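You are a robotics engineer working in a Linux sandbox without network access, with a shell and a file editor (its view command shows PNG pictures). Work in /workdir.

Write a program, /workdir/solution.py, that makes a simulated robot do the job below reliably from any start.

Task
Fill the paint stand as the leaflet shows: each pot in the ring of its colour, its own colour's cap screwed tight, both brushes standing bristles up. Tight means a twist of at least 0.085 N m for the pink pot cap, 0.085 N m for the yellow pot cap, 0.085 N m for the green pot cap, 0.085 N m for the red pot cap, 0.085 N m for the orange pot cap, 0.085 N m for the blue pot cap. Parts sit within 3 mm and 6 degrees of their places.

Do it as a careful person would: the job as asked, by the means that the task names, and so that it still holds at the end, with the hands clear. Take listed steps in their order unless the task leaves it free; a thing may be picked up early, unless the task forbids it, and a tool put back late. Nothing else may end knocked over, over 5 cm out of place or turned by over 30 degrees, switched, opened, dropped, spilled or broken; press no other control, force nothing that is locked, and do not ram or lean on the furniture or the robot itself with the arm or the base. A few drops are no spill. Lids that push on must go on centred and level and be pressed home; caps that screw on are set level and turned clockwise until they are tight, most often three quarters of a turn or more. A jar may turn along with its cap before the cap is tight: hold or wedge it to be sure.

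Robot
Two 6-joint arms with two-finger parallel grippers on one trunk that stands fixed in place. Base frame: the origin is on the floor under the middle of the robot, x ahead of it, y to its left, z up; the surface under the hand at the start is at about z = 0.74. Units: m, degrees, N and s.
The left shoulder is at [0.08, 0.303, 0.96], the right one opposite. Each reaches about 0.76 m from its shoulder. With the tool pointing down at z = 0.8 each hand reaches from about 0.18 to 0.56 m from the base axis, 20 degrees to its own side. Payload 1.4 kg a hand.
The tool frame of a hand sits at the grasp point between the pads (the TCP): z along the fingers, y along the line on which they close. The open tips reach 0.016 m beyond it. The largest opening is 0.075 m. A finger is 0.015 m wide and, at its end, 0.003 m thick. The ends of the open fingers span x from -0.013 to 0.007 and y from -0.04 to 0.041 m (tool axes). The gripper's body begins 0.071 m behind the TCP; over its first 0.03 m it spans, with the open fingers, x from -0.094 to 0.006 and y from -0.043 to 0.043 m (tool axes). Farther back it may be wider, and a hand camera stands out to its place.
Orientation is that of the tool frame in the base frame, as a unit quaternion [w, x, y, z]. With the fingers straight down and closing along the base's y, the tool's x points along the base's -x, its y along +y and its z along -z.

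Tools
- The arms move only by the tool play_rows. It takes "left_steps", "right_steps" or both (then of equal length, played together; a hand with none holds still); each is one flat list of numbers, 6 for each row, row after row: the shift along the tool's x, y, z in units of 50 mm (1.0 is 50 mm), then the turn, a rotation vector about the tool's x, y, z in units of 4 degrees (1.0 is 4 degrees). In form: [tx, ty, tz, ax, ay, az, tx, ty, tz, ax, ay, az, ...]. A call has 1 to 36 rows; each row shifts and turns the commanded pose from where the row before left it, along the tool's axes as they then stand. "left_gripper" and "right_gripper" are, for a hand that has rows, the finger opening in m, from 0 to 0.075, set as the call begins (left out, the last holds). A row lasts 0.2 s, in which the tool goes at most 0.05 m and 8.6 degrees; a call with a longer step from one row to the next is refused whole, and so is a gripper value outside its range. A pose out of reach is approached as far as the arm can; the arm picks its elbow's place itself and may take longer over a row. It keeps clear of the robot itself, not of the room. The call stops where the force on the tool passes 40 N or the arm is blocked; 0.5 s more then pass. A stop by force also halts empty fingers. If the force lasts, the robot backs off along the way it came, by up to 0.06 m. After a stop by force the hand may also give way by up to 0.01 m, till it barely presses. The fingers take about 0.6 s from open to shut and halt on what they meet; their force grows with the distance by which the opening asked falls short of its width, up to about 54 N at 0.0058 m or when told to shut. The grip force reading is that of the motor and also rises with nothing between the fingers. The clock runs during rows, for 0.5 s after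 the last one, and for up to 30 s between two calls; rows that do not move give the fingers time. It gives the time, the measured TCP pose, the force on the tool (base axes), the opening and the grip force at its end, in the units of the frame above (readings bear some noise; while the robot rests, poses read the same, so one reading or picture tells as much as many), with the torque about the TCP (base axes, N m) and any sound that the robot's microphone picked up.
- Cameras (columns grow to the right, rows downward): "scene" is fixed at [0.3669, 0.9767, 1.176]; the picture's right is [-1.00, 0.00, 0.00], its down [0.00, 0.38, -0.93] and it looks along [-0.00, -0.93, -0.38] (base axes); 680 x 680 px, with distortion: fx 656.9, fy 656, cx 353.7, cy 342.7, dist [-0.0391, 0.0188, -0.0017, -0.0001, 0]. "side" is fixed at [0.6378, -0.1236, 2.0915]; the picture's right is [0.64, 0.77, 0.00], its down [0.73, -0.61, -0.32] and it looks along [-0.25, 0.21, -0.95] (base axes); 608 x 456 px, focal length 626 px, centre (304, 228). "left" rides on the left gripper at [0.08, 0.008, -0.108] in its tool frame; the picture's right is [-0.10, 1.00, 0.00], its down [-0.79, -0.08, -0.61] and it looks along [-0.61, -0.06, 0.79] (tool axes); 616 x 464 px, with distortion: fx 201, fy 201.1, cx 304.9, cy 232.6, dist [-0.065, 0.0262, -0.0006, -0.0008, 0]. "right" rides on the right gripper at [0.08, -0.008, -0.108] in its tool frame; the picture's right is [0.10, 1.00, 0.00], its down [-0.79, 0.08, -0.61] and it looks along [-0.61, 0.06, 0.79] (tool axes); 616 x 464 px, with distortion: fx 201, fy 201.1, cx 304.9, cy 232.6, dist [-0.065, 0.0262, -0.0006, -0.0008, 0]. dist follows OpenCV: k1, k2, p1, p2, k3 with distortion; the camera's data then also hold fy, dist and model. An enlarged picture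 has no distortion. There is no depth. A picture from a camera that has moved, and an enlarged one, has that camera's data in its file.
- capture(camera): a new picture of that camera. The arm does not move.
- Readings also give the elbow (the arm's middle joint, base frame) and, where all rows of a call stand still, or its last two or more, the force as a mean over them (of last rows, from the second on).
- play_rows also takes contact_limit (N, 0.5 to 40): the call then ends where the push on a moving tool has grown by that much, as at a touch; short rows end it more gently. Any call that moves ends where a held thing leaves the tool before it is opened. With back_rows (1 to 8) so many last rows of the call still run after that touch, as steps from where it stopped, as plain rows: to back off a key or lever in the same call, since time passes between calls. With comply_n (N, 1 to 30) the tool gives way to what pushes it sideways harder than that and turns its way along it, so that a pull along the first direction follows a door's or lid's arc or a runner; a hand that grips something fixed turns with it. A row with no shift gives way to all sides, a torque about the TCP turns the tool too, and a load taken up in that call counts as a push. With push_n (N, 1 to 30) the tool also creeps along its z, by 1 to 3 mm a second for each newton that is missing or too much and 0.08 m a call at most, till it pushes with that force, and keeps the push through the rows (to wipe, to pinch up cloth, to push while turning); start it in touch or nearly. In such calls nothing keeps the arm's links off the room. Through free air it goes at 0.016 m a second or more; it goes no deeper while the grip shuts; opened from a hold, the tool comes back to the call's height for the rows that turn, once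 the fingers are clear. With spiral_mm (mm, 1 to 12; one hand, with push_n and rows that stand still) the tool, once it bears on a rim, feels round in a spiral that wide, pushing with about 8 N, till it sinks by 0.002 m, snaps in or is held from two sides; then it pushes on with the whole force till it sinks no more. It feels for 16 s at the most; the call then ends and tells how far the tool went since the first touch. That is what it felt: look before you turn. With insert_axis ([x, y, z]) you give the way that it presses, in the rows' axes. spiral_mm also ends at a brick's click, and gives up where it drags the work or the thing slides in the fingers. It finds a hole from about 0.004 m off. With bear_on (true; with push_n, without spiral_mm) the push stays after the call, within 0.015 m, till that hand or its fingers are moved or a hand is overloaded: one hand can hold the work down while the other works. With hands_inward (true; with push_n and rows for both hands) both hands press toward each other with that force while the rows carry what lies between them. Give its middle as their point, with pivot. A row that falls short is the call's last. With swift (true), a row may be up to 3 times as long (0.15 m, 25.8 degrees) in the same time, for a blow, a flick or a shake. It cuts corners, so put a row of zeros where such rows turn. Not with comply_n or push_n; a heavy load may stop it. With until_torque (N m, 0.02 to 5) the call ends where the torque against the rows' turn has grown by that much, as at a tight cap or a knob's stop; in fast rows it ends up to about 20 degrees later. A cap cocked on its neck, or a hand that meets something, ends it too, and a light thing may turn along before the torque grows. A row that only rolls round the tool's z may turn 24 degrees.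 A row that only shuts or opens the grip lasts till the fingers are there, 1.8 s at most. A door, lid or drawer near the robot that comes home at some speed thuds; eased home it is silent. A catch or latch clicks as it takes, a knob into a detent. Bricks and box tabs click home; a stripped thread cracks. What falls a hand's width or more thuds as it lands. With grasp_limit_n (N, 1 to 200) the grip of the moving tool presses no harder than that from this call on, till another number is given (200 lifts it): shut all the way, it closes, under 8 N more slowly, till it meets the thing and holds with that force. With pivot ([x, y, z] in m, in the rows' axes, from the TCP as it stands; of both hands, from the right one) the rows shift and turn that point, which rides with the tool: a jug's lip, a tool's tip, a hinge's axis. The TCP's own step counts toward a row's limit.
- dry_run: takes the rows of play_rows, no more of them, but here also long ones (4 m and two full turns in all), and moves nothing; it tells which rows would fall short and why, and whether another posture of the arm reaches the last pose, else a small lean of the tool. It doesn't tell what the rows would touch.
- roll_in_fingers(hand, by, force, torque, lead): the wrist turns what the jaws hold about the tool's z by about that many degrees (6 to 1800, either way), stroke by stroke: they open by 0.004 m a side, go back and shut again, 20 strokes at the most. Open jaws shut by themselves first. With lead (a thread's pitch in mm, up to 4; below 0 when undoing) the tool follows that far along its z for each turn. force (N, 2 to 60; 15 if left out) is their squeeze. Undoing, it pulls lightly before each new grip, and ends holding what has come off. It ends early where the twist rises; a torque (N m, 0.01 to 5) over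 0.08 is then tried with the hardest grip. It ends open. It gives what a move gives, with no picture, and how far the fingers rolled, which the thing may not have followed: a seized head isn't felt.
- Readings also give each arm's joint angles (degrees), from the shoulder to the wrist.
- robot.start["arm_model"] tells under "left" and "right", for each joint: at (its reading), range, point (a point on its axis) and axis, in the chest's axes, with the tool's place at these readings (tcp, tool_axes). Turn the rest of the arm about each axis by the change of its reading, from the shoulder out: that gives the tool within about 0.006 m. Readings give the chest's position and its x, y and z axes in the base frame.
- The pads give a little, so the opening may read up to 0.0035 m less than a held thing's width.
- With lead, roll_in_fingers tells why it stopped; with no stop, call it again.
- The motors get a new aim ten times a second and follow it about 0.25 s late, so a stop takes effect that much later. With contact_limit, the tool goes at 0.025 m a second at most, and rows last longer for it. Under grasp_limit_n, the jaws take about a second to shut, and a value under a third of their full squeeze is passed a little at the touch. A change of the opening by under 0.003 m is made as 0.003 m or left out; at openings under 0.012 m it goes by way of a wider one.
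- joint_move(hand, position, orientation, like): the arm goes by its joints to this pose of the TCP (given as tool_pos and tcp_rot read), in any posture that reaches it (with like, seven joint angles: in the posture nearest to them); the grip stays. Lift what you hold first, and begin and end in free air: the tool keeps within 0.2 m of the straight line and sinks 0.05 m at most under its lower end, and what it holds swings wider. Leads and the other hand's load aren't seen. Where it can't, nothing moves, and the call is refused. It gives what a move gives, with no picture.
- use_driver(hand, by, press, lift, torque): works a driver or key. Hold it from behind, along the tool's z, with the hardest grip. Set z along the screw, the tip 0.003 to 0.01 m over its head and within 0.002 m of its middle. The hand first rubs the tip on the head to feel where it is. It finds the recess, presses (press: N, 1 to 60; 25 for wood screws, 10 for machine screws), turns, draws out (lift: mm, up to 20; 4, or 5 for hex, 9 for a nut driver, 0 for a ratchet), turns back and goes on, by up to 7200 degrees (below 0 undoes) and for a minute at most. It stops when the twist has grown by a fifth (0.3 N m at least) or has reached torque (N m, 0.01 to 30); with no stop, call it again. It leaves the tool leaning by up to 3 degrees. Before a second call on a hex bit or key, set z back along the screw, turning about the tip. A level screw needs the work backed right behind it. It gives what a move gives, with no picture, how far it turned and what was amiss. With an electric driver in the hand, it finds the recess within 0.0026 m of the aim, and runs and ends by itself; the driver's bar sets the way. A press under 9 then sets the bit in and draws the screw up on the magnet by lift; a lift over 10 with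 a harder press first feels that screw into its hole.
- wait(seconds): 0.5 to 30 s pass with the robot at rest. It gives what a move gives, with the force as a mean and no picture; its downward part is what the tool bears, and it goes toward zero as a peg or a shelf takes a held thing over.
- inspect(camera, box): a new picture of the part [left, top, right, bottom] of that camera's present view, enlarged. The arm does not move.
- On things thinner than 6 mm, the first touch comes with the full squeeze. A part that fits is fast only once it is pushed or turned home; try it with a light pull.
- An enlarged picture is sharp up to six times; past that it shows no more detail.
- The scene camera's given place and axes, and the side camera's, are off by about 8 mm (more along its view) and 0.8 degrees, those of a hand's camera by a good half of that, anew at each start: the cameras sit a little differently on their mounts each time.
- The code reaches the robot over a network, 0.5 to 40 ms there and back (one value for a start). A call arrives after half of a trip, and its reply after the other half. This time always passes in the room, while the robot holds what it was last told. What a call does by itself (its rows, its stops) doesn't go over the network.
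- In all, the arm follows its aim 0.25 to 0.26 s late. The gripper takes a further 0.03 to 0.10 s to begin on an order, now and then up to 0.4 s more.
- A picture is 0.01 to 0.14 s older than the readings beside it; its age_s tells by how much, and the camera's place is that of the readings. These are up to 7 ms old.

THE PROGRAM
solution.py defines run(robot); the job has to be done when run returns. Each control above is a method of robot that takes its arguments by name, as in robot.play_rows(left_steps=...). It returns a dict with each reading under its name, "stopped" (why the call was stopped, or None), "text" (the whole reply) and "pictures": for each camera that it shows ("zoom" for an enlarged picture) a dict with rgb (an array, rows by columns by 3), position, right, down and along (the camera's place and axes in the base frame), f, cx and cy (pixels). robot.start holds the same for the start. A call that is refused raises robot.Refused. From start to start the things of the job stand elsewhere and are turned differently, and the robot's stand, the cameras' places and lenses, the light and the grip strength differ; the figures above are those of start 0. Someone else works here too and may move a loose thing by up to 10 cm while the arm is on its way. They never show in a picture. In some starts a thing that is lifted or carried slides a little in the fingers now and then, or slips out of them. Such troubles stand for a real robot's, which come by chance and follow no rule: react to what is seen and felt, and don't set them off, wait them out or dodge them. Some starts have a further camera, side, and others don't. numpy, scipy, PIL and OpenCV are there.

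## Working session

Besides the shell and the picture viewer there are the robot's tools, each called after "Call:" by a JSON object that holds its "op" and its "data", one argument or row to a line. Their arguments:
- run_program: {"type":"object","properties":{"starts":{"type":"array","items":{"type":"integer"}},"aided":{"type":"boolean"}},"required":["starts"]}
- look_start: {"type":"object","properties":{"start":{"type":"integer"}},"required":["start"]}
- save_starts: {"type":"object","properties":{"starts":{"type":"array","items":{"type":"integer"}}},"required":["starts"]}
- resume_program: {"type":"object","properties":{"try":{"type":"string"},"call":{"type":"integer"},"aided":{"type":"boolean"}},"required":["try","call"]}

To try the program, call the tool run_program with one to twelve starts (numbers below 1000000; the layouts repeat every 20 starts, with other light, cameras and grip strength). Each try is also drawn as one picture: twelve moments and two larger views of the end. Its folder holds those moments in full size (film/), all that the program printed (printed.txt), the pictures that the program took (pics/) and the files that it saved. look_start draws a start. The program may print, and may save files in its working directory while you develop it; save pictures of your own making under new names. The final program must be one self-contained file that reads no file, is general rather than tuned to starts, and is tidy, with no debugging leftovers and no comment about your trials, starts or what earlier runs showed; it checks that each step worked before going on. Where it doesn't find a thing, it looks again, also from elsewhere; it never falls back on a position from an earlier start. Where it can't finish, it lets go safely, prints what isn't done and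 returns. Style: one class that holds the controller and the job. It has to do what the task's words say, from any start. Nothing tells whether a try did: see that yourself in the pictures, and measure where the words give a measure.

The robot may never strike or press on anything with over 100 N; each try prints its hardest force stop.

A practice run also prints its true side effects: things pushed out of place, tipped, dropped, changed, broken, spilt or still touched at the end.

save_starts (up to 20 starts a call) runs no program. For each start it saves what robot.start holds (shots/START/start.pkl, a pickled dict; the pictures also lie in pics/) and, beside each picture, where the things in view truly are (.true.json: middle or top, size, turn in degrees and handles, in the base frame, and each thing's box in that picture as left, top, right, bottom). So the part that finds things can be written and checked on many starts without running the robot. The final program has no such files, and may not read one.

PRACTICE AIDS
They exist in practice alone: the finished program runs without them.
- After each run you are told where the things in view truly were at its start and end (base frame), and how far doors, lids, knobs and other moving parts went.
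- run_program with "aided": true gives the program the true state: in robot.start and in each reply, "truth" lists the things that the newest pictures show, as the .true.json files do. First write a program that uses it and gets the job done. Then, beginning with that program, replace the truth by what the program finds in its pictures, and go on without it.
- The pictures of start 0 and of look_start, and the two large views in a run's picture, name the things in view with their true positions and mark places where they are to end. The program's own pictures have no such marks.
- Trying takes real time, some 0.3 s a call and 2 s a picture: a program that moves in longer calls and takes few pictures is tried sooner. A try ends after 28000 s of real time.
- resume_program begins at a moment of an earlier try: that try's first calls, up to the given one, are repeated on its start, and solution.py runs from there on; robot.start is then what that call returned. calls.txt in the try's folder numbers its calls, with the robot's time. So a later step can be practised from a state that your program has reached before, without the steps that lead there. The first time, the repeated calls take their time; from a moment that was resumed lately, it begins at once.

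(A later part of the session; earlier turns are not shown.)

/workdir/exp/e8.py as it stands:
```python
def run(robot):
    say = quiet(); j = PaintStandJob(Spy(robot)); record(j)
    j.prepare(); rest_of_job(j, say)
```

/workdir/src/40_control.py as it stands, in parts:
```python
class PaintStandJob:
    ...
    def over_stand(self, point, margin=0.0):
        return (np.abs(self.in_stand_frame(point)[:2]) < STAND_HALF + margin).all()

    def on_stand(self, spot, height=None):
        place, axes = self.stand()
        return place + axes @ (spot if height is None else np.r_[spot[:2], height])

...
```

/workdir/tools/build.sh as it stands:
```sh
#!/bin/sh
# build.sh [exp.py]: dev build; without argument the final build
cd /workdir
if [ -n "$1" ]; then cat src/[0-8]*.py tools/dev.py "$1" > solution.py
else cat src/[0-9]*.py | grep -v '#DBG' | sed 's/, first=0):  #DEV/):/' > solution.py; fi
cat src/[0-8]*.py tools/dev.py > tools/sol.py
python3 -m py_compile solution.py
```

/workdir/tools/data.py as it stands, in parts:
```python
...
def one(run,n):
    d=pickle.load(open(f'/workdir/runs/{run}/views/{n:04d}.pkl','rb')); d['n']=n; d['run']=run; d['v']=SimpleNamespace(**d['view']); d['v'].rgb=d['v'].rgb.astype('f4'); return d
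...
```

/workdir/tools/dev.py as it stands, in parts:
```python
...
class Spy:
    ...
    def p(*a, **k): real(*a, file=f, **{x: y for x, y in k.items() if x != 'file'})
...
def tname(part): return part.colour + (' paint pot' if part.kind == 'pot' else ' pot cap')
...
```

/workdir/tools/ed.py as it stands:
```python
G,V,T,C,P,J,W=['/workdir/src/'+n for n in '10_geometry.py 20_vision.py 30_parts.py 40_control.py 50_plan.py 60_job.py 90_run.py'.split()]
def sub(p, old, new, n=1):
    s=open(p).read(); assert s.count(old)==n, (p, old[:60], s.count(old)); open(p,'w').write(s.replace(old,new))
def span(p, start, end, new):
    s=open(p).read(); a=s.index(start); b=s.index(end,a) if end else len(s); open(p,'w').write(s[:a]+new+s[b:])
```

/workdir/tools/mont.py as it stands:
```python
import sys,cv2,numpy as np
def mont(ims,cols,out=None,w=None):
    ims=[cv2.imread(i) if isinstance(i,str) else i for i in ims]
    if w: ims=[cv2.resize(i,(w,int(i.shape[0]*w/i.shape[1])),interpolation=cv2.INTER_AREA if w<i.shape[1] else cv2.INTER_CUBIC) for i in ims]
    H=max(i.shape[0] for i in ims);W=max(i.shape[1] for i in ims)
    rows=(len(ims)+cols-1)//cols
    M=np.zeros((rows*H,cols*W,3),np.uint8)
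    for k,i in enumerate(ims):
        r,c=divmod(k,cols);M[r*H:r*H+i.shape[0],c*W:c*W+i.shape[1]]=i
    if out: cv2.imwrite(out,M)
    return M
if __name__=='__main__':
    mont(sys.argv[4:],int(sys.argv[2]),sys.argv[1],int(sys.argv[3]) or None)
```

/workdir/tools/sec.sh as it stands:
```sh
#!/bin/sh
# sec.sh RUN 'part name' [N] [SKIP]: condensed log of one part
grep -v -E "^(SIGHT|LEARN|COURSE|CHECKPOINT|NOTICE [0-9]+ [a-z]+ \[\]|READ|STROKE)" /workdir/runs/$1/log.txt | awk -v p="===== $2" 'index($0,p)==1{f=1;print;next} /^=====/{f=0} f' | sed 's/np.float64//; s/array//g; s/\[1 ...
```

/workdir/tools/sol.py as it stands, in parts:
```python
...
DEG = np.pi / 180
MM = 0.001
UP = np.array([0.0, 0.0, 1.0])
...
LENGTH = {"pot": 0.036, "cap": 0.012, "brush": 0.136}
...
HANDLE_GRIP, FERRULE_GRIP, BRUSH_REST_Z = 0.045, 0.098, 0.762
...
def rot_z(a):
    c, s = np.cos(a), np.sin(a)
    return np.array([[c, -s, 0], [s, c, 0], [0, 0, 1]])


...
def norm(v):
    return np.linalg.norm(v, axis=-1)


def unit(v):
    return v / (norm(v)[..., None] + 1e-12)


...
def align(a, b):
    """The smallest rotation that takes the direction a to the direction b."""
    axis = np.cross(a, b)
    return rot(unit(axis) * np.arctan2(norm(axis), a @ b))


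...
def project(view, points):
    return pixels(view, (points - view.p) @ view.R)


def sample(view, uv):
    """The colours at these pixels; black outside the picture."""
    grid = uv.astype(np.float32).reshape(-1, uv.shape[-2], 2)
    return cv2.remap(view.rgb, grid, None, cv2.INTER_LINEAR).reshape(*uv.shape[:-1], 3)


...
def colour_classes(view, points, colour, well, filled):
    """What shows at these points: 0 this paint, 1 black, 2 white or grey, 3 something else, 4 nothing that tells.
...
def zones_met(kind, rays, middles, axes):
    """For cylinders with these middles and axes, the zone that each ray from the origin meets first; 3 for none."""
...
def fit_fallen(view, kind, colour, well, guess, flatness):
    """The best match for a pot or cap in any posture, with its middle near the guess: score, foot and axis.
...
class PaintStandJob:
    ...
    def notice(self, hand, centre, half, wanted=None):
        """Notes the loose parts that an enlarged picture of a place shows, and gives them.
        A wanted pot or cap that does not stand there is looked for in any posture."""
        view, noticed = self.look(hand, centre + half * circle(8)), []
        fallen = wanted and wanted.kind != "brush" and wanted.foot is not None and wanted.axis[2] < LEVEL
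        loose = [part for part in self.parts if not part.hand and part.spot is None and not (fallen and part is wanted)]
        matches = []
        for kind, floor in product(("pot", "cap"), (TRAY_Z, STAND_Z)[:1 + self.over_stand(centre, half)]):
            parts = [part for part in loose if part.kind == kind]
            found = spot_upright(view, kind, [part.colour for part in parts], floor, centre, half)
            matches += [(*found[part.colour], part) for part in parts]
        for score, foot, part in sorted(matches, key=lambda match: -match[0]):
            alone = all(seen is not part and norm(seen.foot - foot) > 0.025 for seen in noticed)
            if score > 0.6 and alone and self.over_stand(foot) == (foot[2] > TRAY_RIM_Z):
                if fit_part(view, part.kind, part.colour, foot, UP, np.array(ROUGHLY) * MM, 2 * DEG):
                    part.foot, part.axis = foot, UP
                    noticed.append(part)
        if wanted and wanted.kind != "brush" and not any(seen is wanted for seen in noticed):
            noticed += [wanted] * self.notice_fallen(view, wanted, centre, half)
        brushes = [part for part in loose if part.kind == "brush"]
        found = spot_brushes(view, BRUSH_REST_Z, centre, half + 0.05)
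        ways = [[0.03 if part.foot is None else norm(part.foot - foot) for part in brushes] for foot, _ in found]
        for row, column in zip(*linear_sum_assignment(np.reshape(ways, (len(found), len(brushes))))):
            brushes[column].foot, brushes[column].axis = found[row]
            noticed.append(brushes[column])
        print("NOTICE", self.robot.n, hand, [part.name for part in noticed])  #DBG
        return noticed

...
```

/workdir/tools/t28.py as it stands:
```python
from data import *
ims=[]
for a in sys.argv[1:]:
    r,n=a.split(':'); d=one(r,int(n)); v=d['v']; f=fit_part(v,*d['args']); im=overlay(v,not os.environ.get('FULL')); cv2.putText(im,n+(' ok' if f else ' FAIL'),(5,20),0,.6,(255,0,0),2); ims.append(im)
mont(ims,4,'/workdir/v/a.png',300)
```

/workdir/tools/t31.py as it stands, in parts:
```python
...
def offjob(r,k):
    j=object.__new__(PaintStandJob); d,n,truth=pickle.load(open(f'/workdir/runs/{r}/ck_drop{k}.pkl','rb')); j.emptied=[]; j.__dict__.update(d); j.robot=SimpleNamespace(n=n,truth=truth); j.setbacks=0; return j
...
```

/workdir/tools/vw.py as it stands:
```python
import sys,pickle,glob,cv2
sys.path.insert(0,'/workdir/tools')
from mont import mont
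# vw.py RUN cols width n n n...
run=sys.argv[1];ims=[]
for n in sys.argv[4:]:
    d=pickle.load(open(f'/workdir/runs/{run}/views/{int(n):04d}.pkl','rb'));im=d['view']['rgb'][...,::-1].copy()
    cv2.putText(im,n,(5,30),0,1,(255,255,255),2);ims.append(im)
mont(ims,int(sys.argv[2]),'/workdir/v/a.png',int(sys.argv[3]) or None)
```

Call:
{"op": "run_program", "data": {
  "starts": [232,234,235,247],
  "aided": true
}}

```text
start 232: the program ran to its end; ended at 1997 s after 1580 calls; force stops 0; side effects: none; picture: runs/053_start232/film.png
truly, at the start (base frame, m): paint stand middle [0.388, 0.067, 0.757], turned 17.0 degrees; pink paint pot middle [0.452, 0.407, 0.763], turned -36.0 degrees; yellow paint pot middle [0.292, 0.395, 0.763], turned -136.0 degrees; green paint pot middle [0.392, 0.307, 0.763], turned -25.0 degrees; red paint pot middle [0.459, 0.317, 0.763], turned -11.0 degrees; orange paint pot middle [0.299, 0.305, 0.763], turned -111.0 degrees; blue paint pot middle [0.358, 0.374, 0.763], turned -100.0 degrees; chubby brush middle [0.373, -0.294, 0.762], turned -97.0 degrees; chubby brush middle [0.367, -0.34, 0.762], turned -97.0 degrees; pink pot cap middle [0.315, -0.237, 0.751], turned -137.0 degrees; yellow pot cap middle [0.466, -0.256, 0.751], turned -57.0 degrees; green pot cap middle [0.382, -0.191, 0.751], turned -117.0 degrees; red pot cap middle [0.306, -0.182, 0.751], turned -157.0 degrees; orange pot cap middle [0.391, -0.247, 0.751], turned -97.0 degrees; blue pot cap middle [0.457, -0.201, 0.751], turned -77.0 degrees; pot tray middle [0.376, 0.356, 0.747], turned -86.0 degrees
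truly, at the end (base frame, m): paint stand middle [0.388, 0.067, 0.757], turned 17.0 degrees; pink paint pot middle [0.317, 0.081, 0.779], turned -28.0 degrees; yellow paint pot middle [0.379, 0.1, 0.779], turned 127.0 degrees; green paint pot middle [0.439, 0.119, 0.779], turned -21.0 degrees; red paint pot middle [0.337, 0.016, 0.779], turned 4.0 degrees; orange paint pot middle [0.398, 0.034, 0.779], turned 127.0 degrees; blue paint pot middle [0.46, 0.054, 0.779], turned 173.0 degrees; chubby brush middle [0.262, 0.064, 0.815], turned -169.0 degrees; chubby brush middle [0.634, -0.074, 0.747], turned 174.0 degrees; pink pot cap middle [0.317, 0.081, 0.797], turned -143.0 degrees; yellow pot cap middle [0.379, 0.1, 0.797], turned -61.0 degrees; green pot cap middle [0.439, 0.119, 0.797], turned 127.0 degrees; red pot cap middle [0.337, 0.016, 0.797], turned -175.0 degrees; orange pot cap middle [0.398, 0.034, 0.797], turned -68.0 degrees; blue pot cap middle [0.56, 0.045, 0.757], turned -102.0 degrees; blue plug middle [0.477, -0.537, 0.746], turned -90.0 degrees
TILTS 0:0 0:1 -:0 180:2 51:3 0:0 180:0 180:3 0:0 118:8X 180:0 0:0 b:8X b:5

start 234: the program ran to its end; ended at 1435 s after 1034 calls; force stops 1, the hardest at 45 N; side effects: none; picture: runs/053_start234/film.png
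truly, at the start (base frame, m): paint stand middle [0.482, -0.021, 0.757], turned 97.0 degrees; pink paint pot middle [0.437, 0.357, 0.763], turned -25.0 degrees; yellow paint pot middle [0.282, 0.314, 0.763], turned -125.0 degrees; green paint pot middle [0.383, 0.249, 0.763], turned -50.0 degrees; red paint pot middle [0.461, 0.27, 0.763], turned 0.0 degrees; orange paint pot middle [0.306, 0.228, 0.763], turned -100.0 degrees; blue paint pot middle [0.386, 0.308, 0.763], turned 88.0 degrees; chubby brush middle [0.361, -0.356, 0.762], turned -86.0 degrees; chubby brush middle [0.365, -0.402, 0.762], turned -86.0 degrees; pink pot cap middle [0.294, -0.312, 0.751], turned -126.0 degrees; yellow pot cap middle [0.446, -0.301, 0.751], turned -46.0 degrees; green pot cap middle [0.35, -0.254, 0.751], turned -106.0 degrees; red pot cap middle [0.274, -0.259, 0.751], turned -146.0 degrees; orange pot cap middle [0.37, -0.307, 0.751], turned -86.0 degrees; blue pot cap middle [0.426, -0.249, 0.751], turned -66.0 degrees; cap tray middle [0.363, -0.321, 0.75], turned -86.0 degrees
truly, at the end (base frame, m): paint stand middle [0.482, -0.021, 0.757], turned 97.0 degrees; pink paint pot middle [0.457, -0.094, 0.784], turned -144.0 degrees; yellow paint pot middle [0.447, -0.025, 0.779], turned 139.0 degrees; green paint pot middle [0.443, 0.042, 0.785], turned -25.0 degrees; red paint pot middle [0.523, -0.08, 0.779], turned -47.0 degrees; orange paint pot middle [0.464, 0.152, 0.758], turned 139.0 degrees; blue paint pot middle [0.395, 0.16, 0.756], turned -53.0 degrees; chubby brush middle [0.459, -0.144, 0.781], turned 64.0 degrees; chubby brush middle [0.433, 0.096, 0.815], turned -152.0 degrees; pink pot cap middle [0.461, -0.107, 0.796], turned 172.0 degrees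; yellow pot cap middle [0.447, -0.025, 0.797], turned -101.0 degrees; green pot cap middle [0.397, -0.261, 0.751], turned -128.0 degrees; red pot cap middle [0.523, -0.08, 0.797], turned -144.0 degrees; orange pot cap middle [0.37, -0.308, 0.751], turned -87.0 degrees; blue pot cap middle [0.428, -0.25, 0.751], turned -67.0 degrees; cap tray middle [0.364, -0.322, 0.75], turned -86.0 degrees
TILTS 52:8X 0:0 0:0 90:8X 1:8X 0:1 180:0 163:0 0:1 b:0 b:8X

start 235: the program ran to its end; ended at 2089 s after 1599 calls; force stops 0; side effects: chubby brush on the floor; picture: runs/053_start235/film.png
truly, at the start (base frame, m): paint stand middle [0.486, 0.083, 0.757], turned -78.0 degrees; pink paint pot middle [0.515, 0.42, 0.763], turned -40.0 degrees; yellow paint pot middle [0.355, 0.42, 0.763], turned -140.0 degrees; green paint pot middle [0.427, 0.364, 0.763], turned -29.0 degrees; red paint pot middle [0.515, 0.33, 0.763], turned -15.0 degrees; orange paint pot middle [0.355, 0.33, 0.763], turned -115.0 degrees; blue paint pot middle [0.435, 0.42, 0.763], turned -90.0 degrees; chubby brush middle [0.425, -0.255, 0.762], turned -92.0 degrees; chubby brush middle [0.424, -0.301, 0.762], turned -92.0 degrees; pink pot cap middle [0.363, -0.204, 0.751], turned -132.0 degrees; yellow pot cap middle [0.515, -0.209, 0.751], turned -52.0 degrees; green pot cap middle [0.425, -0.152, 0.751], turned -112.0 degrees; red pot cap middle [0.349, -0.149, 0.751], turned -152.0 degrees; orange pot cap middle [0.439, -0.206, 0.751], turned -92.0 degrees; blue pot cap middle [0.5, -0.154, 0.751], turned -72.0 degrees; pot tray middle [0.435, 0.375, 0.747], turned -90.0 degrees
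truly, at the end (base frame, m): paint stand middle [0.486, 0.083, 0.757], turned -78.0 degrees; pink paint pot middle [0.517, 0.26, 0.77], turned -26.0 degrees; yellow paint pot middle [0.519, 0.091, 0.779], turned 160.0 degrees; green paint pot middle [0.531, 0.028, 0.779], turned -112.0 degrees; red paint pot middle [0.44, 0.138, 0.779], turned -52.0 degrees; orange paint pot middle [0.452, 0.076, 0.779], turned -169.0 degrees; blue paint pot middle [0.466, 0.014, 0.779], turned -155.0 degrees; chubby brush middle [0.41, -0.162, 0.752], turned -64.0 degrees; chubby brush middle [0.403, -0.716, 0.007], turned 88.0 degrees; pink pot cap middle [0.366, -0.211, 0.751], turned -130.0 degrees; yellow pot cap middle [0.519, 0.091, 0.797], turned -165.0 degrees; green pot cap middle [0.531, 0.028, 0.797], turned -122.0 degrees; red pot cap middle [0.44, 0.138, 0.797], turned -29.0 degrees; orange pot cap middle [0.452, 0.076, 0.797], turned 36.0 degrees; blue pot cap middle [0.466, 0.014, 0.797], turned -110.0 degrees; blue plug middle [0.527, -0.513, 0.746], turned -90.0 degrees
TILTS 0:0 0:0 69:0X 0:0 0:0 0:0 180:0 180:0 180:0 0:0 2:0 b:8X b:8X

start 247: the program ran to its end; ended at 1617 s after 1297 calls; force stops 0; side effects: none; picture: runs/053_start247/film.png
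truly, at the start (base frame, m): paint stand middle [0.451, -0.024, 0.757], turned -21.0 degrees; pink paint pot middle [0.512, 0.344, 0.763], turned -36.0 degrees; yellow paint pot middle [0.352, 0.331, 0.763], turned -136.0 degrees; green paint pot middle [0.454, 0.236, 0.763], turned -65.0 degrees; red paint pot middle [0.519, 0.254, 0.763], turned -11.0 degrees; orange paint pot middle [0.359, 0.242, 0.763], turned -111.0 degrees; blue paint pot middle [0.45, 0.323, 0.763], turned 121.0 degrees; chubby brush middle [0.438, -0.353, 0.762], turned -88.0 degrees; chubby brush middle [0.44, -0.399, 0.762], turned -88.0 degrees; pink pot cap middle [0.373, -0.306, 0.751], turned -128.0 degrees; yellow pot cap middle [0.525, -0.301, 0.751], turned -48.0 degrees; green pot cap middle [0.431, -0.25, 0.751], turned -108.0 degrees; red pot cap middle [0.355, -0.253, 0.751], turned -148.0 degrees; orange pot cap middle [0.449, -0.304, 0.751], turned -88.0 degrees; blue pot cap middle [0.507, -0.248, 0.751], turned -68.0 degrees; cap tray middle [0.441, -0.318, 0.75], turned -88.0 degrees
truly, at the end (base frame, m): paint stand middle [0.451, -0.024, 0.757], turned -21.0 degrees; pink paint pot middle [0.404, 0.03, 0.779], turned -80.0 degrees; yellow paint pot middle [0.463, 0.007, 0.779], turned 175.0 degrees; green paint pot middle [0.523, -0.015, 0.779], turned 176.0 degrees; red paint pot middle [0.379, -0.034, 0.779], turned -32.0 degrees; orange paint pot middle [0.44, -0.055, 0.779], turned 122.0 degrees; blue paint pot middle [0.468, 0.101, 0.756], turned 151.0 degrees; chubby brush middle [0.35, 0.051, 0.815], turned -139.0 degrees; chubby brush middle [0.577, -0.035, 0.815], turned 150.0 degrees; pink pot cap middle [0.404, 0.03, 0.797], turned -37.0 degrees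; yellow pot cap middle [0.463, 0.007, 0.797], turned -42.0 degrees; green pot cap middle [0.523, -0.015, 0.797], turned 148.0 degrees; red pot cap middle [0.379, -0.034, 0.797], turned -130.0 degrees; orange pot cap middle [0.44, -0.055, 0.797], turned -107.0 degrees; blue pot cap middle [0.518, -0.249, 0.751], turned -65.0 degrees; pot tray middle [0.436, 0.293, 0.747], turned -86.0 degrees
TILTS 0:0 0:0 54:0 0:8X 74:3 0:0 143:3 0:0 0:0 180:0 0:0 b:1 b:0
```

```bash
cd /workdir; tools/sec.sh 053_start234 'green pot' 44 9
```

```text
MEASURE 101 green pot (5, 5, 5) (([ 1.1, -1.5, 0.3]), (0.3))
DROP 105 green pot [0.444 0.045 0.81 ] ([0.444, 0.042, 0.785], -40.0, 52) stand [0.063 0.037]
NOTICE 108 left ['yellow pot', 'orange pot', 'blue pot']
NOTICE 110 left ['yellow pot', 'blue pot', 'orange pot']
NOTICE 113 left ['pink pot', 'blue pot', 'red pot']
NOTICE 115 left ['red pot']
NOTICE 118 left ['green pot']
ROUTE green pot 0.0 right 0.023 25 73 []
MEASURE 126 green pot (10, 10, 6) None
Setback: the green pot is not where it was
NOTICE 131 left ['yellow pot', 'orange pot', 'blue pot']
NOTICE 133 left ['yellow pot', 'blue pot', 'orange pot']
NOTICE 136 left ['pink pot', 'blue pot', 'red pot']
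NOTICE 138 left ['red pot']
NOTICE 141 left ['green pot']
ROUTE green pot 0.3 left 0.022 10 -61 []
NOTICE 145 left ['green pot']
MEASURE 146 green pot (10, 10, 6) (([-1. , -2.2, 1. ]), (0.7))
AT 147 [ 0.3 -0.7 -1.3]
MEASURE 148 green pot (10, 10, 6) (([ 0.7, -1.4, -3.9]), (0.6))
AT 149 [-0.2 0.5 -0.8]
CLASP 150 green pot 0.0
Setback: the fingers did not shut on the green pot
ROUTE green pot 0.0 left 0.023 25 -62 []
FALLEN 155 green pot 371 [0.449 0.043 0.781] [ 0.86 0.51 -0.04]
NOTICE 155 left ['green pot']
ROUTE green pot 7.5 right 0.009 118 30 [('pass', ([0.023, 0.436]))]
MEASURE 163 green pot (10, 10, 6) None
Setback: the green pot is not where it was
NOTICE 168 left ['yellow pot', 'blue pot', 'orange pot']
NOTICE 170 left ['yellow pot', 'blue pot', 'orange pot']
NOTICE 173 left ['pink pot', 'blue pot', 'red pot']
NOTICE 175 left ['red pot', 'pink pot']
FALLEN 178 green pot 460 [0.446 0.045 0.78 ] [ 0.74 0.67 -0.08]
NOTICE 178 left ['green pot']
ROUTE green pot 8.8 right 0.009 110 42 [('pass', ([0.022, 0.175]))]
MEASURE 186 green pot (10, 10, 6) None
Setback: the green pot is not where it was
NOTICE 191 left ['yellow pot', 'blue pot']
NOTICE 193 left ['pink pot', 'yellow pot', 'orange pot', 'blue pot']
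NOTICE 196 left ['pink pot']
NOTICE 198 left ['red pot', 'pink pot']
NOTICE 201 left ['red pot']
NOTICE 202 left ['pink pot', 'red pot']
```

```bash
cd /workdir && tools/sec.sh 053_start234 'blue pot' 60 10 | grep -v "^AT\|^NOTICE" | head -30; echo; tools/sec.sh 053_start234 'orange pot' 60 10 | grep -v "^AT\|^NOTICE" | head -16; echo; tools/sec.sh 053_start247 'blue pot' 60 10 | grep -v "^AT" | head -30
```

```text
DROP 409 blue pot [0.501 0.145 0.832] ([0.432, 0.135, 0.756], 93.0, 90) stand [ 0.156 -0.034]
FALLEN 414 blue pot 505 [0.437 0.142 0.759] [ 0.46 0.89 -0. ]
Setback: no hand can bring the blue pot to its place
FALLEN 419 blue pot 519 [0.437 0.14 0.759] [0.51 0.86 0. ]
Setback: no hand can bring the blue pot to its place
FALLEN 424 blue pot 503 [0.439 0.141 0.758] [0.49 0.87 0. ]
Setback: no hand can bring the blue pot to its place
FALLEN 429 blue pot 524 [0.439 0.139 0.758] [ 0.44 0.9 -0. ]
Setback: no hand can bring the blue pot to its place
FALLEN 434 blue pot 540 [0.437 0.143 0.759] [ 0.45 0.89 -0. ]
Setback: no hand can bring the blue pot to its place
FALLEN 439 blue pot 558 [0.44 0.14 0.756] [0.38 0.93 0. ]
Setback: no hand can bring the blue pot to its place
FALLEN 449 blue pot 692 [0.436 0.151 0.76 ] [0. 0. 1.]
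ROUTE blue pot 2.1 left 0.023 20 -72 []
FALLEN 453 blue pot 605 [0.44 0.136 0.756] [ 0.99 0.13 -0. ]
Setback: no hand can bring the blue pot to its place
FALLEN 458 blue pot 499 [0.439 0.14 0.757] [0.51 0.86 0. ]
Setback: no hand can bring the blue pot to its place
TRUE blue pot [ 96.9 64.6 -23. ] 90 seen None

DROP 473 orange pot [0.429 0.152 0.825] ([0.422, 0.147, 0.843], -93.0, 1) stand [0.172 0.037]
ROUTE orange pot 0.8 left 0.024 30 13 []
MEASURE 483 orange pot (10, 10, 6) (([ 7.6, 2.3, -5.8]), (0.9))
MEASURE 485 orange pot (10, 10, 6) (([ 4.9, -2.3, -1.4]), (2.2))
CLASP 487 orange pot 0.0368
Setback: the fingers did not shut on the orange pot
ROUTE orange pot 3.7 left 0.024 30 -48 []
MEASURE 493 orange pot (10, 10, 6) None
Setback: the orange pot is not seen well
ROUTE orange pot 0.8 left 0.024 30 -47 []
FALLEN 497 orange pot 777 [0.432 0.182 0.757] [0. 0. 1.]
MEASURE 498 orange pot (10, 10, 6) (([ 2.4, -5. , -7.2]), (1.5))
MEASURE 500 orange pot (10, 10, 6) (([ 3.6, -5.1, 0.8]), (0.5))
CLASP 502 orange pot 0.0304
MEASURE 504 orange pot (5, 5, 5) None
Setback: the orange pot is not seen well in the fingers

DROP 236 blue pot [ 0.516 -0.03 0.827] ([0.514, -0.015, 0.815], 83.0, 0) stand [0.057 0.029]
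NOTICE 239 left ['orange pot']
NOTICE 241 left ['orange pot']
NOTICE 246 left ['red pot']
NOTICE 249 left ['red pot']
NOTICE 250 left ['red pot']
NOTICE 254 left ['orange pot']
NOTICE 255 left ['orange pot']
NOTICE 259 left ['red pot']
NOTICE 261 left ['red pot']
NOTICE 265 left ['red pot']
FALLEN 266 blue pot 344 [ 0.536 -0.053 0.782] [ 0.28 -0.61 0.74]
NOTICE 266 left ['blue pot']
ROUTE blue pot 11.8 left 0.015 82 -65 [('pass', ([0.023, 0.436]))]
FALLEN 270 blue pot 953 [ 0.533 -0.079 0.791] [-0.58 0.54 0.61]
NOTICE 270 left ['blue pot']
ROUTE blue pot 9.6 right 0.024 30 137 []
FALLEN 277 blue pot 572 [ 0.503 -0.015 0.781] [-0. -0. -1.]
NOTICE 277 right ['blue pot']
ROUTE blue pot 8.3 left 0.009 -155 -35 [('pass', ([0.023, 0.436]))]
FALLEN 284 blue pot 434 [ 0.54 -0.054 0.78 ] [ 0.53 -0.28 0.8 ]
NOTICE 284 left ['blue pot']
Setback: no hand can bring the blue pot to its place
NOTICE 287 left ['orange pot']
NOTICE 289 left ['orange pot']
NOTICE 294 left ['red pot']
NOTICE 297 left ['red pot']
NOTICE 298 left ['red pot']
NOTICE 302 left ['orange pot']
NOTICE 303 left ['orange pot']
```

```bash
cd /workdir && python3 tools/vw.py 053_start234 4 300 118 124 145 155 161 414 453 483 && cp v/a.png v/b.png; tools/sec.sh 053_start235 'pink pot' 60 10 | grep -v "^AT" | head -24; python3 tools/vw.py 053_start247 4 300 266 270 277 284
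```

```text
DROP 216 pink pot [0.525 0.232 0.819] ([0.517, 0.26, 0.77], -25.0, 69) stand [-0.147 0.068]
NOTICE 219 left ['orange pot']
NOTICE 221 left ['orange pot']
NOTICE 224 left ['blue pot', 'red pot', 'pink pot']
ROUTE pink pot 1.0 left 0.023 25 65 []
FALLEN 228 pink pot 454 [0.524 0.263 0.763] [-0.34 0.82 0.46]
NOTICE 228 left ['pink pot']
ROUTE pink pot 12.0 left 0.015 -38 293 [('pass', ([0.024, 0.785]))]
FALLEN 232 pink pot 1029 [0.518 0.26 0.76 ] [0. 0. 1.]
NOTICE 232 left ['red pot', 'pink pot']
ROUTE pink pot 1.3 left 0.023 25 75 []
FALLEN 236 pink pot 449 [0.523 0.265 0.762] [-0.36 0.81 0.46]
NOTICE 236 left ['pink pot']
ROUTE pink pot 12.0 left 0.015 -38 294 [('pass', ([0.024, 0.785]))]
FALLEN 240 pink pot 1029 [0.518 0.258 0.759] [0. 0. 1.]
NOTICE 240 left ['red pot', 'pink pot']
ROUTE pink pot 1.7 left 0.023 25 75 []
FALLEN 244 pink pot 441 [0.523 0.266 0.76 ] [-0.34 0.81 0.47]
NOTICE 244 left ['pink pot']
ROUTE pink pot 12.0 left 0.015 -37 293 [('pass', ([0.024, 0.785]))]
FALLEN 248 pink pot 1008 [0.518 0.258 0.759] [0. 0. 1.]
NOTICE 248 left ['red pot', 'pink pot']
ROUTE pink pot 1.7 left 0.023 25 75 []
FALLEN 252 pink pot 455 [0.524 0.266 0.76 ] [-0.33 0.82 0.47]
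```

View /workdir/v/b.png

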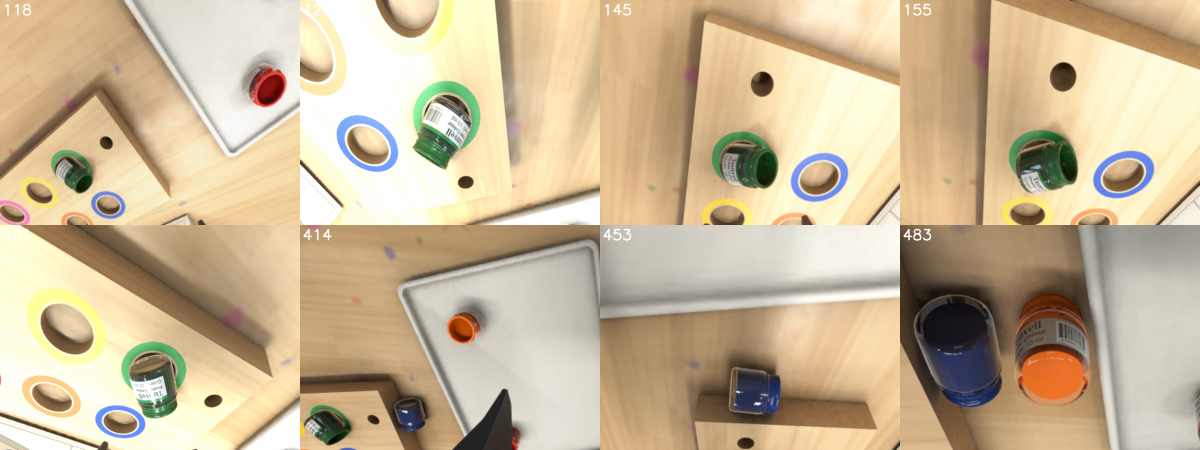

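View /workdir/v/a.png

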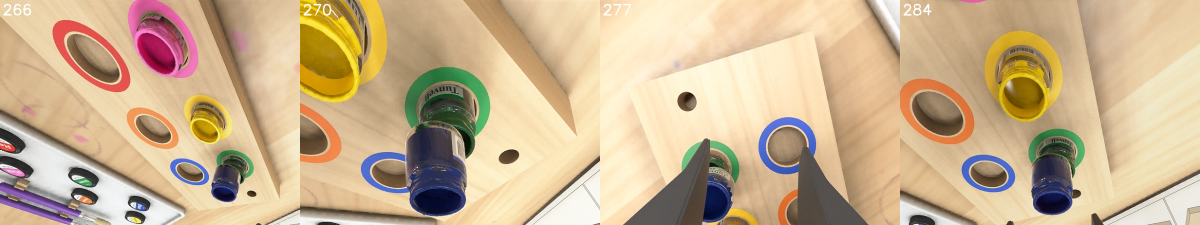

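```bash
cd /workdir && for f in runs/*/log.txt; do grep -B6 "left the tool" $f | grep -E "^(CLASP|STOP|MEET|=====)" | tail -2 | tr '\n' ' ' | sed "s|^|$(echo $f | cut -d/ -f2) |; s/play_rows stopped in//; s/: the held.*//" | cut -c1-120; grep -q "left the tool" $f && echo; done | grep -v '^$'; grep -c "left the tool" runs/*/log.txt | grep -v ":0"; ls runs | wc -l; cat runs/046*/printed.txt
```

```text
041_start17 CLASP 89 yellow pot 0.0306 STOP 92  row 7 (left hand)
043_start104 MEET 0.03472981751513114 (array([ 0.351 , -0.0076,  1.0151]), array([-0.4675,  0.3251,  0.8221]), array([ 1
043_start105 CLASP 178 blue pot 0.0308 STOP 179  row 6 (left hand)
044_start118 CLASP 164 pink pot 0.0302 STOP 165  row 5 (left hand)
052_start227 CLASP 345 pink pot 0.0306 STOP 346  row 7 (left hand)
053_start232 CLASP 197 pink pot 0.0304 STOP 200  row 5 (left hand)
053_start234 CLASP 984 purple brush 0.0125 STOP 994  row 4 (left hand)
runs/041_start17/log.txt:1
runs/043_start104/log.txt:1
runs/043_start105/log.txt:1
runs/044_start118/log.txt:1
runs/052_start227/log.txt:1
runs/053_start232/log.txt:1
runs/053_start234/log.txt:1
87
The paint stand is filled.
The paint stand is filled.
```

```bash
cd /workdir && for a in 041_start17:92 043_start105:179 044_start118:165 052_start227:346 053_start232:200 053_start234:994; do r=${a%:*}; n=${a#*:}; echo "== $r"; grep -A400 "^STOP $n " runs/$r/log.txt | grep -E "^(FALLEN|ROUTE|TRUE|Setback|CLASP)" | head -4 | cut -c1-110; grep -E "^ *$n[ :.]" runs/$r/calls.txt | cut -c1-200; done; grep -B8 -A3 "left the tool" runs/043_start104/log.txt | cut -c1-120; head -3 runs/053_start232/calls.txt | cut -c1-200
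```

```text
== 041_start17
Setback: the left hand met something on its way
Setback: the yellow pot slipped out of the fingers
ROUTE yellow pot 3.3 left 0.023 25 3 []
CLASP 107 yellow pot 0.031
92 122.5 s play_rows
== 043_start105
Setback: the blue pot slipped out of the fingers
ROUTE blue pot 1.3 left 0.024 30 28 []
CLASP 193 blue pot 0.0304
TRUE blue pot [1.5 0.4 0. ] 0 seen [ 0.4 -0.   0. ]
179 253.4 s play_rows
== 044_start118
Setback: the pink pot slipped out of the fingers
ROUTE pink pot 2.5 left 0.024 30 1 []
CLASP 179 pink pot 0.0302
165 235.3 s play_rows
== 052_start227
Setback: the pink pot slipped out of the fingers
ROUTE pink pot 0.0 left 0.023 25 37 []
ROUTE pink pot 0.5 left 0.023 25 15 []
CLASP 367 pink pot 0.0306
346 485.2 s play_rows
== 053_start232
FALLEN 203 pink pot 769 [0.399 0.409 0.757] [-0.9   0.44  0.  ]
ROUTE pink pot 8.8 left 0.009 -65 334 [('pass', array([0.023, 0.436]))]
FALLEN 207 pink pot 1102 [0.399 0.409 0.758] [-0.89  0.46  0.  ]
CLASP 210 pink pot 0.031
200 252.6 s play_rows
== 053_start234
Setback: the purple brush slipped out of the fingers
Setback: no hand can bring the purple brush to its place
Setback: no hand can bring the purple brush to its place
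Setback: no hand can bring the purple brush to its place
994 1394.3 s play_rows
ROUTE purple brush 11.5 right 0.045 85 0 [(0.098, np.float64(0.7853981633974483))]
NOTICE 653 right ['purple brush']
MEASURE 654 purple brush [10 10  6] (array([-1.8, -0.4,  1.4]), np.float64(1.1))
MEASURE 656 purple brush [10 10  6] (array([ 1.4,  0.8, -2.4]), np.float64(0.9))
AT 657 [ 0.2  0.7 -0.5]
CLASP 658 purple brush 0.0132
MEASURE 660 purple brush (5, 5, 5) (array([ 0.9,  0.4, -2.2]), np.float64(1.0))
MEET 0.03472981751513114 (array([ 0.351 , -0.0076,  1.0151]), array([-0.4675,  0.3251,  0.8221]), array([ 1.5378, -1.575
STOP 661 play_rows stopped in row 13 (right hand): the held thing left the tool; the commanded pose is now the measured 
NOTE 661 ['heard: thud']
Setback: the purple brush slipped out of the fingers
NOTICE 663 right []
1 3.2 s play_rows
2 3.9 s joint_move
3 8.1 s play_rows
```

```bash
cd /workdir; tools/sec.sh 053_start232 'purple brush' 400 1 | grep -E "^(DROP|ROUTE|Setback|CLASP|TRUE|STOP)" | cut -c1-130| head -32; echo; tools/sec.sh 053_start235 'purple brush' 400 1 | grep -E "^(DROP|ROUTE|Setback|CLASP|TRUE|STOP)" | cut -c1-130 | head -42
```

```text
ROUTE purple brush 11.3 right 0.045 90 -16 [('pass', ([0.098, 0.785]))]
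CLASP 1329 purple brush 0.0129
DROP 1335 purple brush [ 0.386 -0.022 0.942] [([0.344, -0.251, 0.762], -107.0, 90), ([0.634, -0.074, 0.747], 174.0, 90)] stand [-0
Setback: no hand can bring the purple brush to its place
Setback: no hand can bring the purple brush to its place
Setback: no hand can bring the purple brush to its place
Setback: no hand can bring the purple brush to its place
Setback: no hand can bring the purple brush to its place
Setback: no hand can bring the purple brush to its place
Setback: no hand can bring the purple brush to its place
Setback: no hand can bring the purple brush to its place
TRUE purple brush [([0.344, -0.251, 0.762], 90), ([0.634, -0.074, 0.747], 90)] None seen None
ROUTE purple brush 8.9 right 0.098 70 -16 []
CLASP 1454 purple brush 0.0116
DROP 1460 purple brush [ 0.283 -0.237 0.904] [([0.273, -0.351, 0.755], 178.0, 99), ([0.634, -0.074, 0.747], 174.0, 90)] stand [-0.
ROUTE purple brush 10.4 right 0.098 70 71 []
CLASP 1475 purple brush 0.0
Setback: the fingers did not shut on the purple brush
ROUTE purple brush 13.0 right 0.098 75 72 []
CLASP 1487 purple brush 0.0
Setback: the fingers did not shut on the purple brush
ROUTE purple brush 12.8 right 0.045 -69 251 [('pass', ([0.098, 0.785]))]
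CLASP 1499 purple brush 0.0132
Setback: the purple brush is not seen well in the fingers
CLASP 1512 purple brush 0.0
Setback: the fingers did not shut on the purple brush
CLASP 1527 purple brush 0.0
Setback: the fingers did not shut on the purple brush
ROUTE purple brush 11.0 right 0.045 -75 37 [('pass', ([0.098, 0.785]))]
ROUTE purple brush 11.0 right 0.045 105 37 [('pass', ([0.098, 0.785]))]
CLASP 1549 purple brush 0.0129
CLASP 1562 purple brush 0.0109

ROUTE purple brush 7.5 right 0.098 75 -3 []
CLASP 866 purple brush 0.0112
DROP 872 purple brush [ 0.339 -0.308 0.883] [([0.425, -0.255, 0.762], -92.0, 90), ([0.403, -0.698, 0.007], -92.0, 90)] stand [ 0.3
Setback: the purple brush is not found
Setback: the purple brush is not found
Setback: the purple brush is not found
Setback: the purple brush is not found
ROUTE purple brush 16.0 right 0.045 -75 355 [('pass', ([0.098, 0.785]))]
CLASP 1259 purple brush 0.0127
CLASP 1272 purple brush 0.0
Setback: the fingers did not shut on the purple brush
CLASP 1287 purple brush 0.0
Setback: the fingers did not shut on the purple brush
CLASP 1302 purple brush 0.0003
Setback: the fingers did not shut on the purple brush
ROUTE purple brush 9.4 right 0.045 -65 27 [('pass', ([0.098, 0.785]))]
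Setback: the purple brush is not where it was
TRUE purple brush [([0.413, -0.158, 0.752], 90), ([0.403, -0.716, 0.007], 90)] None seen None
ROUTE purple brush 9.6 right 0.045 105 25 [('pass', ([0.098, 0.785]))]
CLASP 1326 purple brush 0.0127
DROP 1332 purple brush [ 0.343 -0.194 0.818] [([0.41, -0.162, 0.752], -64.0, 90), ([0.403, -0.716, 0.007], 88.0, 90)] stand [ 0.24
Setback: the purple brush is not found
Setback: no hand can bring the purple brush to its place
Setback: no hand can bring the purple brush to its place
Setback: no hand can bring the purple brush to its place
Setback: no hand can bring the purple brush to its place
Setback: no hand can bring the purple brush to its place
Setback: the purple brush is not found
Setback: the purple brush is not found
TRUE purple brush [([0.41, -0.162, 0.752], 90), ([0.403, -0.716, 0.007], 90)] None seen None
```

```bash
cd /workdir && tools/sec.sh 053_start232 'purple brush' 400 1 | awk '/^DROP 1460/{f=1} f' | grep -E "^(MEASURE|NOTICE)" | head -12 | cut -c1-100;  tools/sec.sh 053_start235 'purple brush' 400 1 | awk '/^ROUTE purple brush 16/{f=1} f' | grep -E "^(MEASURE|NOTICE|MEET)" | head -10 | cut -c1-100; cd tools; FULL=1 python3 t28.py 053_start232:1471 053_start232:1473 053_start232:1495 053_start232:1497 053_start235:1255 053_start235:1257 053_start235:1261 053_start235:1268
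```

```text
NOTICE 1463 right ['purple brush']
NOTICE 1464 right ['purple brush']
NOTICE 1468 right ['purple brush']
NOTICE 1469 right ['purple brush']
MEASURE 1470 purple brush (10, 10, 6) (([ 3.6, 1.5, -1.6]), (1.1))
MEASURE 1471 purple brush (10, 10, 6) (([ 3.6, 1.5, -1.7]), (1.0))
MEASURE 1473 purple brush (10, 10, 6) (([ 1. , 1.2, -0.9]), (0.7))
NOTICE 1480 right ['purple brush']
NOTICE 1481 right ['purple brush']
MEASURE 1482 purple brush (10, 10, 6) (([-1.6, -4.6, 0.9]), (1.2))
MEASURE 1483 purple brush (10, 10, 6) (([-1.7, -4.6, 1.1]), (1.2))
MEASURE 1485 purple brush (10, 10, 6) (([ 1.2, 0.9, -0.1]), (0.7))
NOTICE 1252 right ['pink cap', 'purple brush']
NOTICE 1253 right ['pink cap', 'purple brush']
MEASURE 1254 purple brush (10, 10, 6) (([-4.5, -5.9, -5. ]), (1.5))
MEASURE 1255 purple brush (10, 10, 6) (([-14.7, -5. , 6.5]), (4.2))
MEASURE 1257 purple brush (10, 10, 6) (([-0.2, 0.8, -1.6]), (1.8))
MEASURE 1261 purple brush (5, 5, 5) (([ 0.5, -0. , -0.2]), (0.9))
MEET 0.11 (([0.4296, 0.0008, 0.9633]), ([-0.7306, 0.1942, 0.6546]), ([-1.2035, -1.7313]))
MEASURE 1264 purple brush (5, 5, 5) (([-1. , -0.5, 0.7]), (0.9))
MEASURE 1268 purple brush (20, 20, 20) (([ 1.7, 11.3, -2.9]), (9.3))
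MEASURE 1270 purple brush (10, 10, 6) (([ 1.1, -1.1, -0.6]), (2.6))
```

View /workdir/v/a.png

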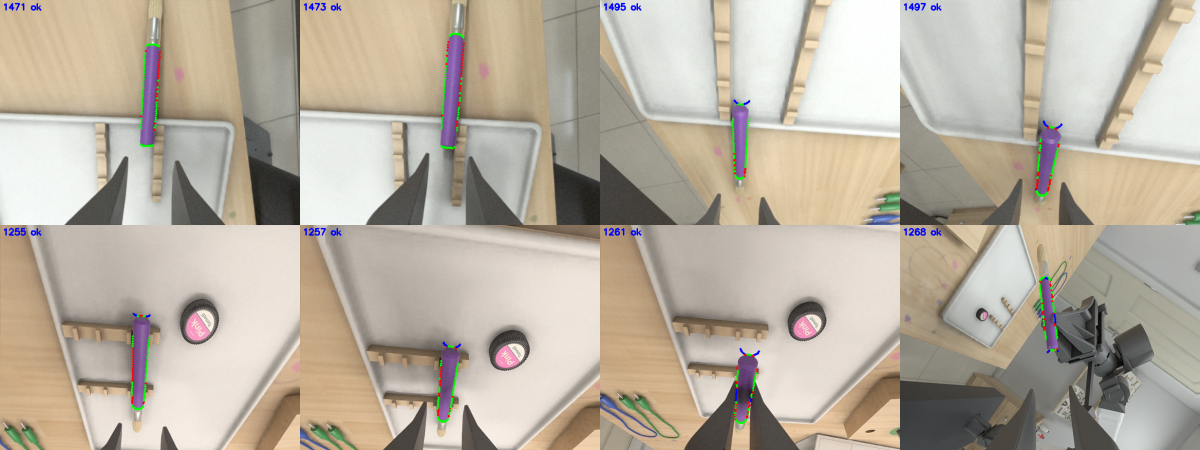

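```bash
cd /workdir/tools && python3 - <<'E'
from ed import *
sub(P,'''        ways = [[0.03 if part.foot is None else norm(part.foot - foot) for part in brushes] for foot, _ in found]
''','''        ways = [[0.03 if part.foot is None else norm(part.foot - foot + HANDLE_GRIP * (part.axis - axis)) for part in brushes]
                for foot, axis in found]
''')
E
cd .. && tools/build.sh exp/e8.py; cd tools; cat > t32.py <<'E'
from t31 import *
ims=[]
def show_case(r,k,n):
    j=offjob(r,k); p=j.parts[k]; d=one(r,n); v=d['v']; t=d['truth'][tname(p)]; st=d['truth']['paint stand']; j.state[36:38]=d['stand'][0][:2]
    c=j.on_stand((np.array(t['centre'])-st['centre'])@rot_z(st['yaw']*DEG)-[0,0,.017]); well=j.on_stand(p.home,0)
    offs=np.arange(-100,100)*.4*MM; x,y=np.meshgrid(offs,offs); pts=c+np.stack([x,-y,0*x],-1)@align(-UP,unit(c-v.p)).T
    cl=colour_classes(v,pts,p.colour,well,p.kind=='cap'); rgb=sample(v,project(v,pts))[...,::-1].astype('u1')
    pal=np.array([[0,200,0],[0,0,0],[255,255,255],[120,160,200],[255,0,255]],'u1')
    s,f,a=fit_fallen(v,p.kind,p.colour,well,np.r_[c[:2],.784 if j.over_stand(c) else .76],30 if j.over_stand(c) else 200)
    z=zones_met(p.kind,unit(pts.reshape(-1,3)-v.p),(f+a*LENGTH[p.kind]/2-v.p)[None],a[None]).reshape(200,200)
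    e=(z!=np.roll(z,1,0))|(z!=np.roll(z,1,1)); im=pal[cl]; im[e]=(0,0,255); rgb[e]=(0,0,255)
    print(r,n,p.name,'true tilt',t['tilt'],'score',round(s),'lean',round(np.arccos(a[2])/DEG),np.round((f+a*LENGTH[p.kind]/2-c)/MM))
    ims.append(np.vstack([rgb,im]))
if __name__=='__main__':
    for a in sys.argv[1:]:
        r,k,n=a.split(':'); show_case(r,int(k),int(n))
    mont(ims,6,'/workdir/v/a.png',None)
E
python3 t32.py 053_start234:0:124 053_start234:0:145 053_start234:0:155 053_start234:0:161 053_start235:2:228 053_start235:2:232
```

```text
053_start234 124 green pot true tilt 52 score 183 lean 53 [-1.  4. -4.]
053_start234 145 green pot true tilt 52 score 376 lean 88 [-5. -5. -4.]
053_start234 155 green pot true tilt 74 score 378 lean 94 [-1. -7. -5.]
053_start234 161 green pot true tilt 74 score 226 lean 54 [ 7.  6. -5.]
053_start235 228 pink pot true tilt 69 score 387 lean 90 [  9.  14. -12.]
053_start235 232 pink pot true tilt 69 score 1006 lean 0 [ -4.   8. -10.]
```

View /workdir/v/a.png

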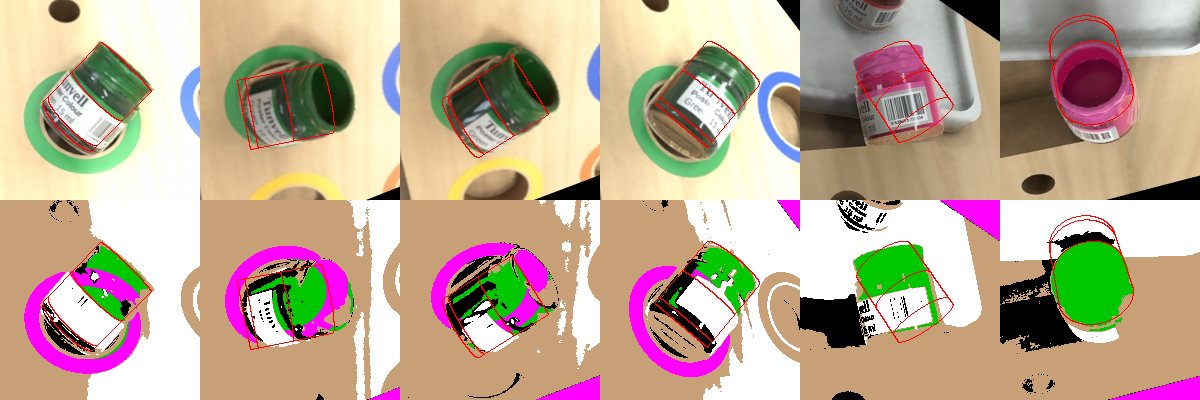

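```bash
cd /workdir
cat exp/e8.py; tools/build.sh exp/e8.py; df -h /workdir | tail -1; du -sh runs
```

```text
def run(robot):
    say = quiet(); j = PaintStandJob(Spy(robot)); record(j)
    j.prepare(); rest_of_job(j, say)
/dev/vda        252G   15G   67G  18% /
13G	runs
```

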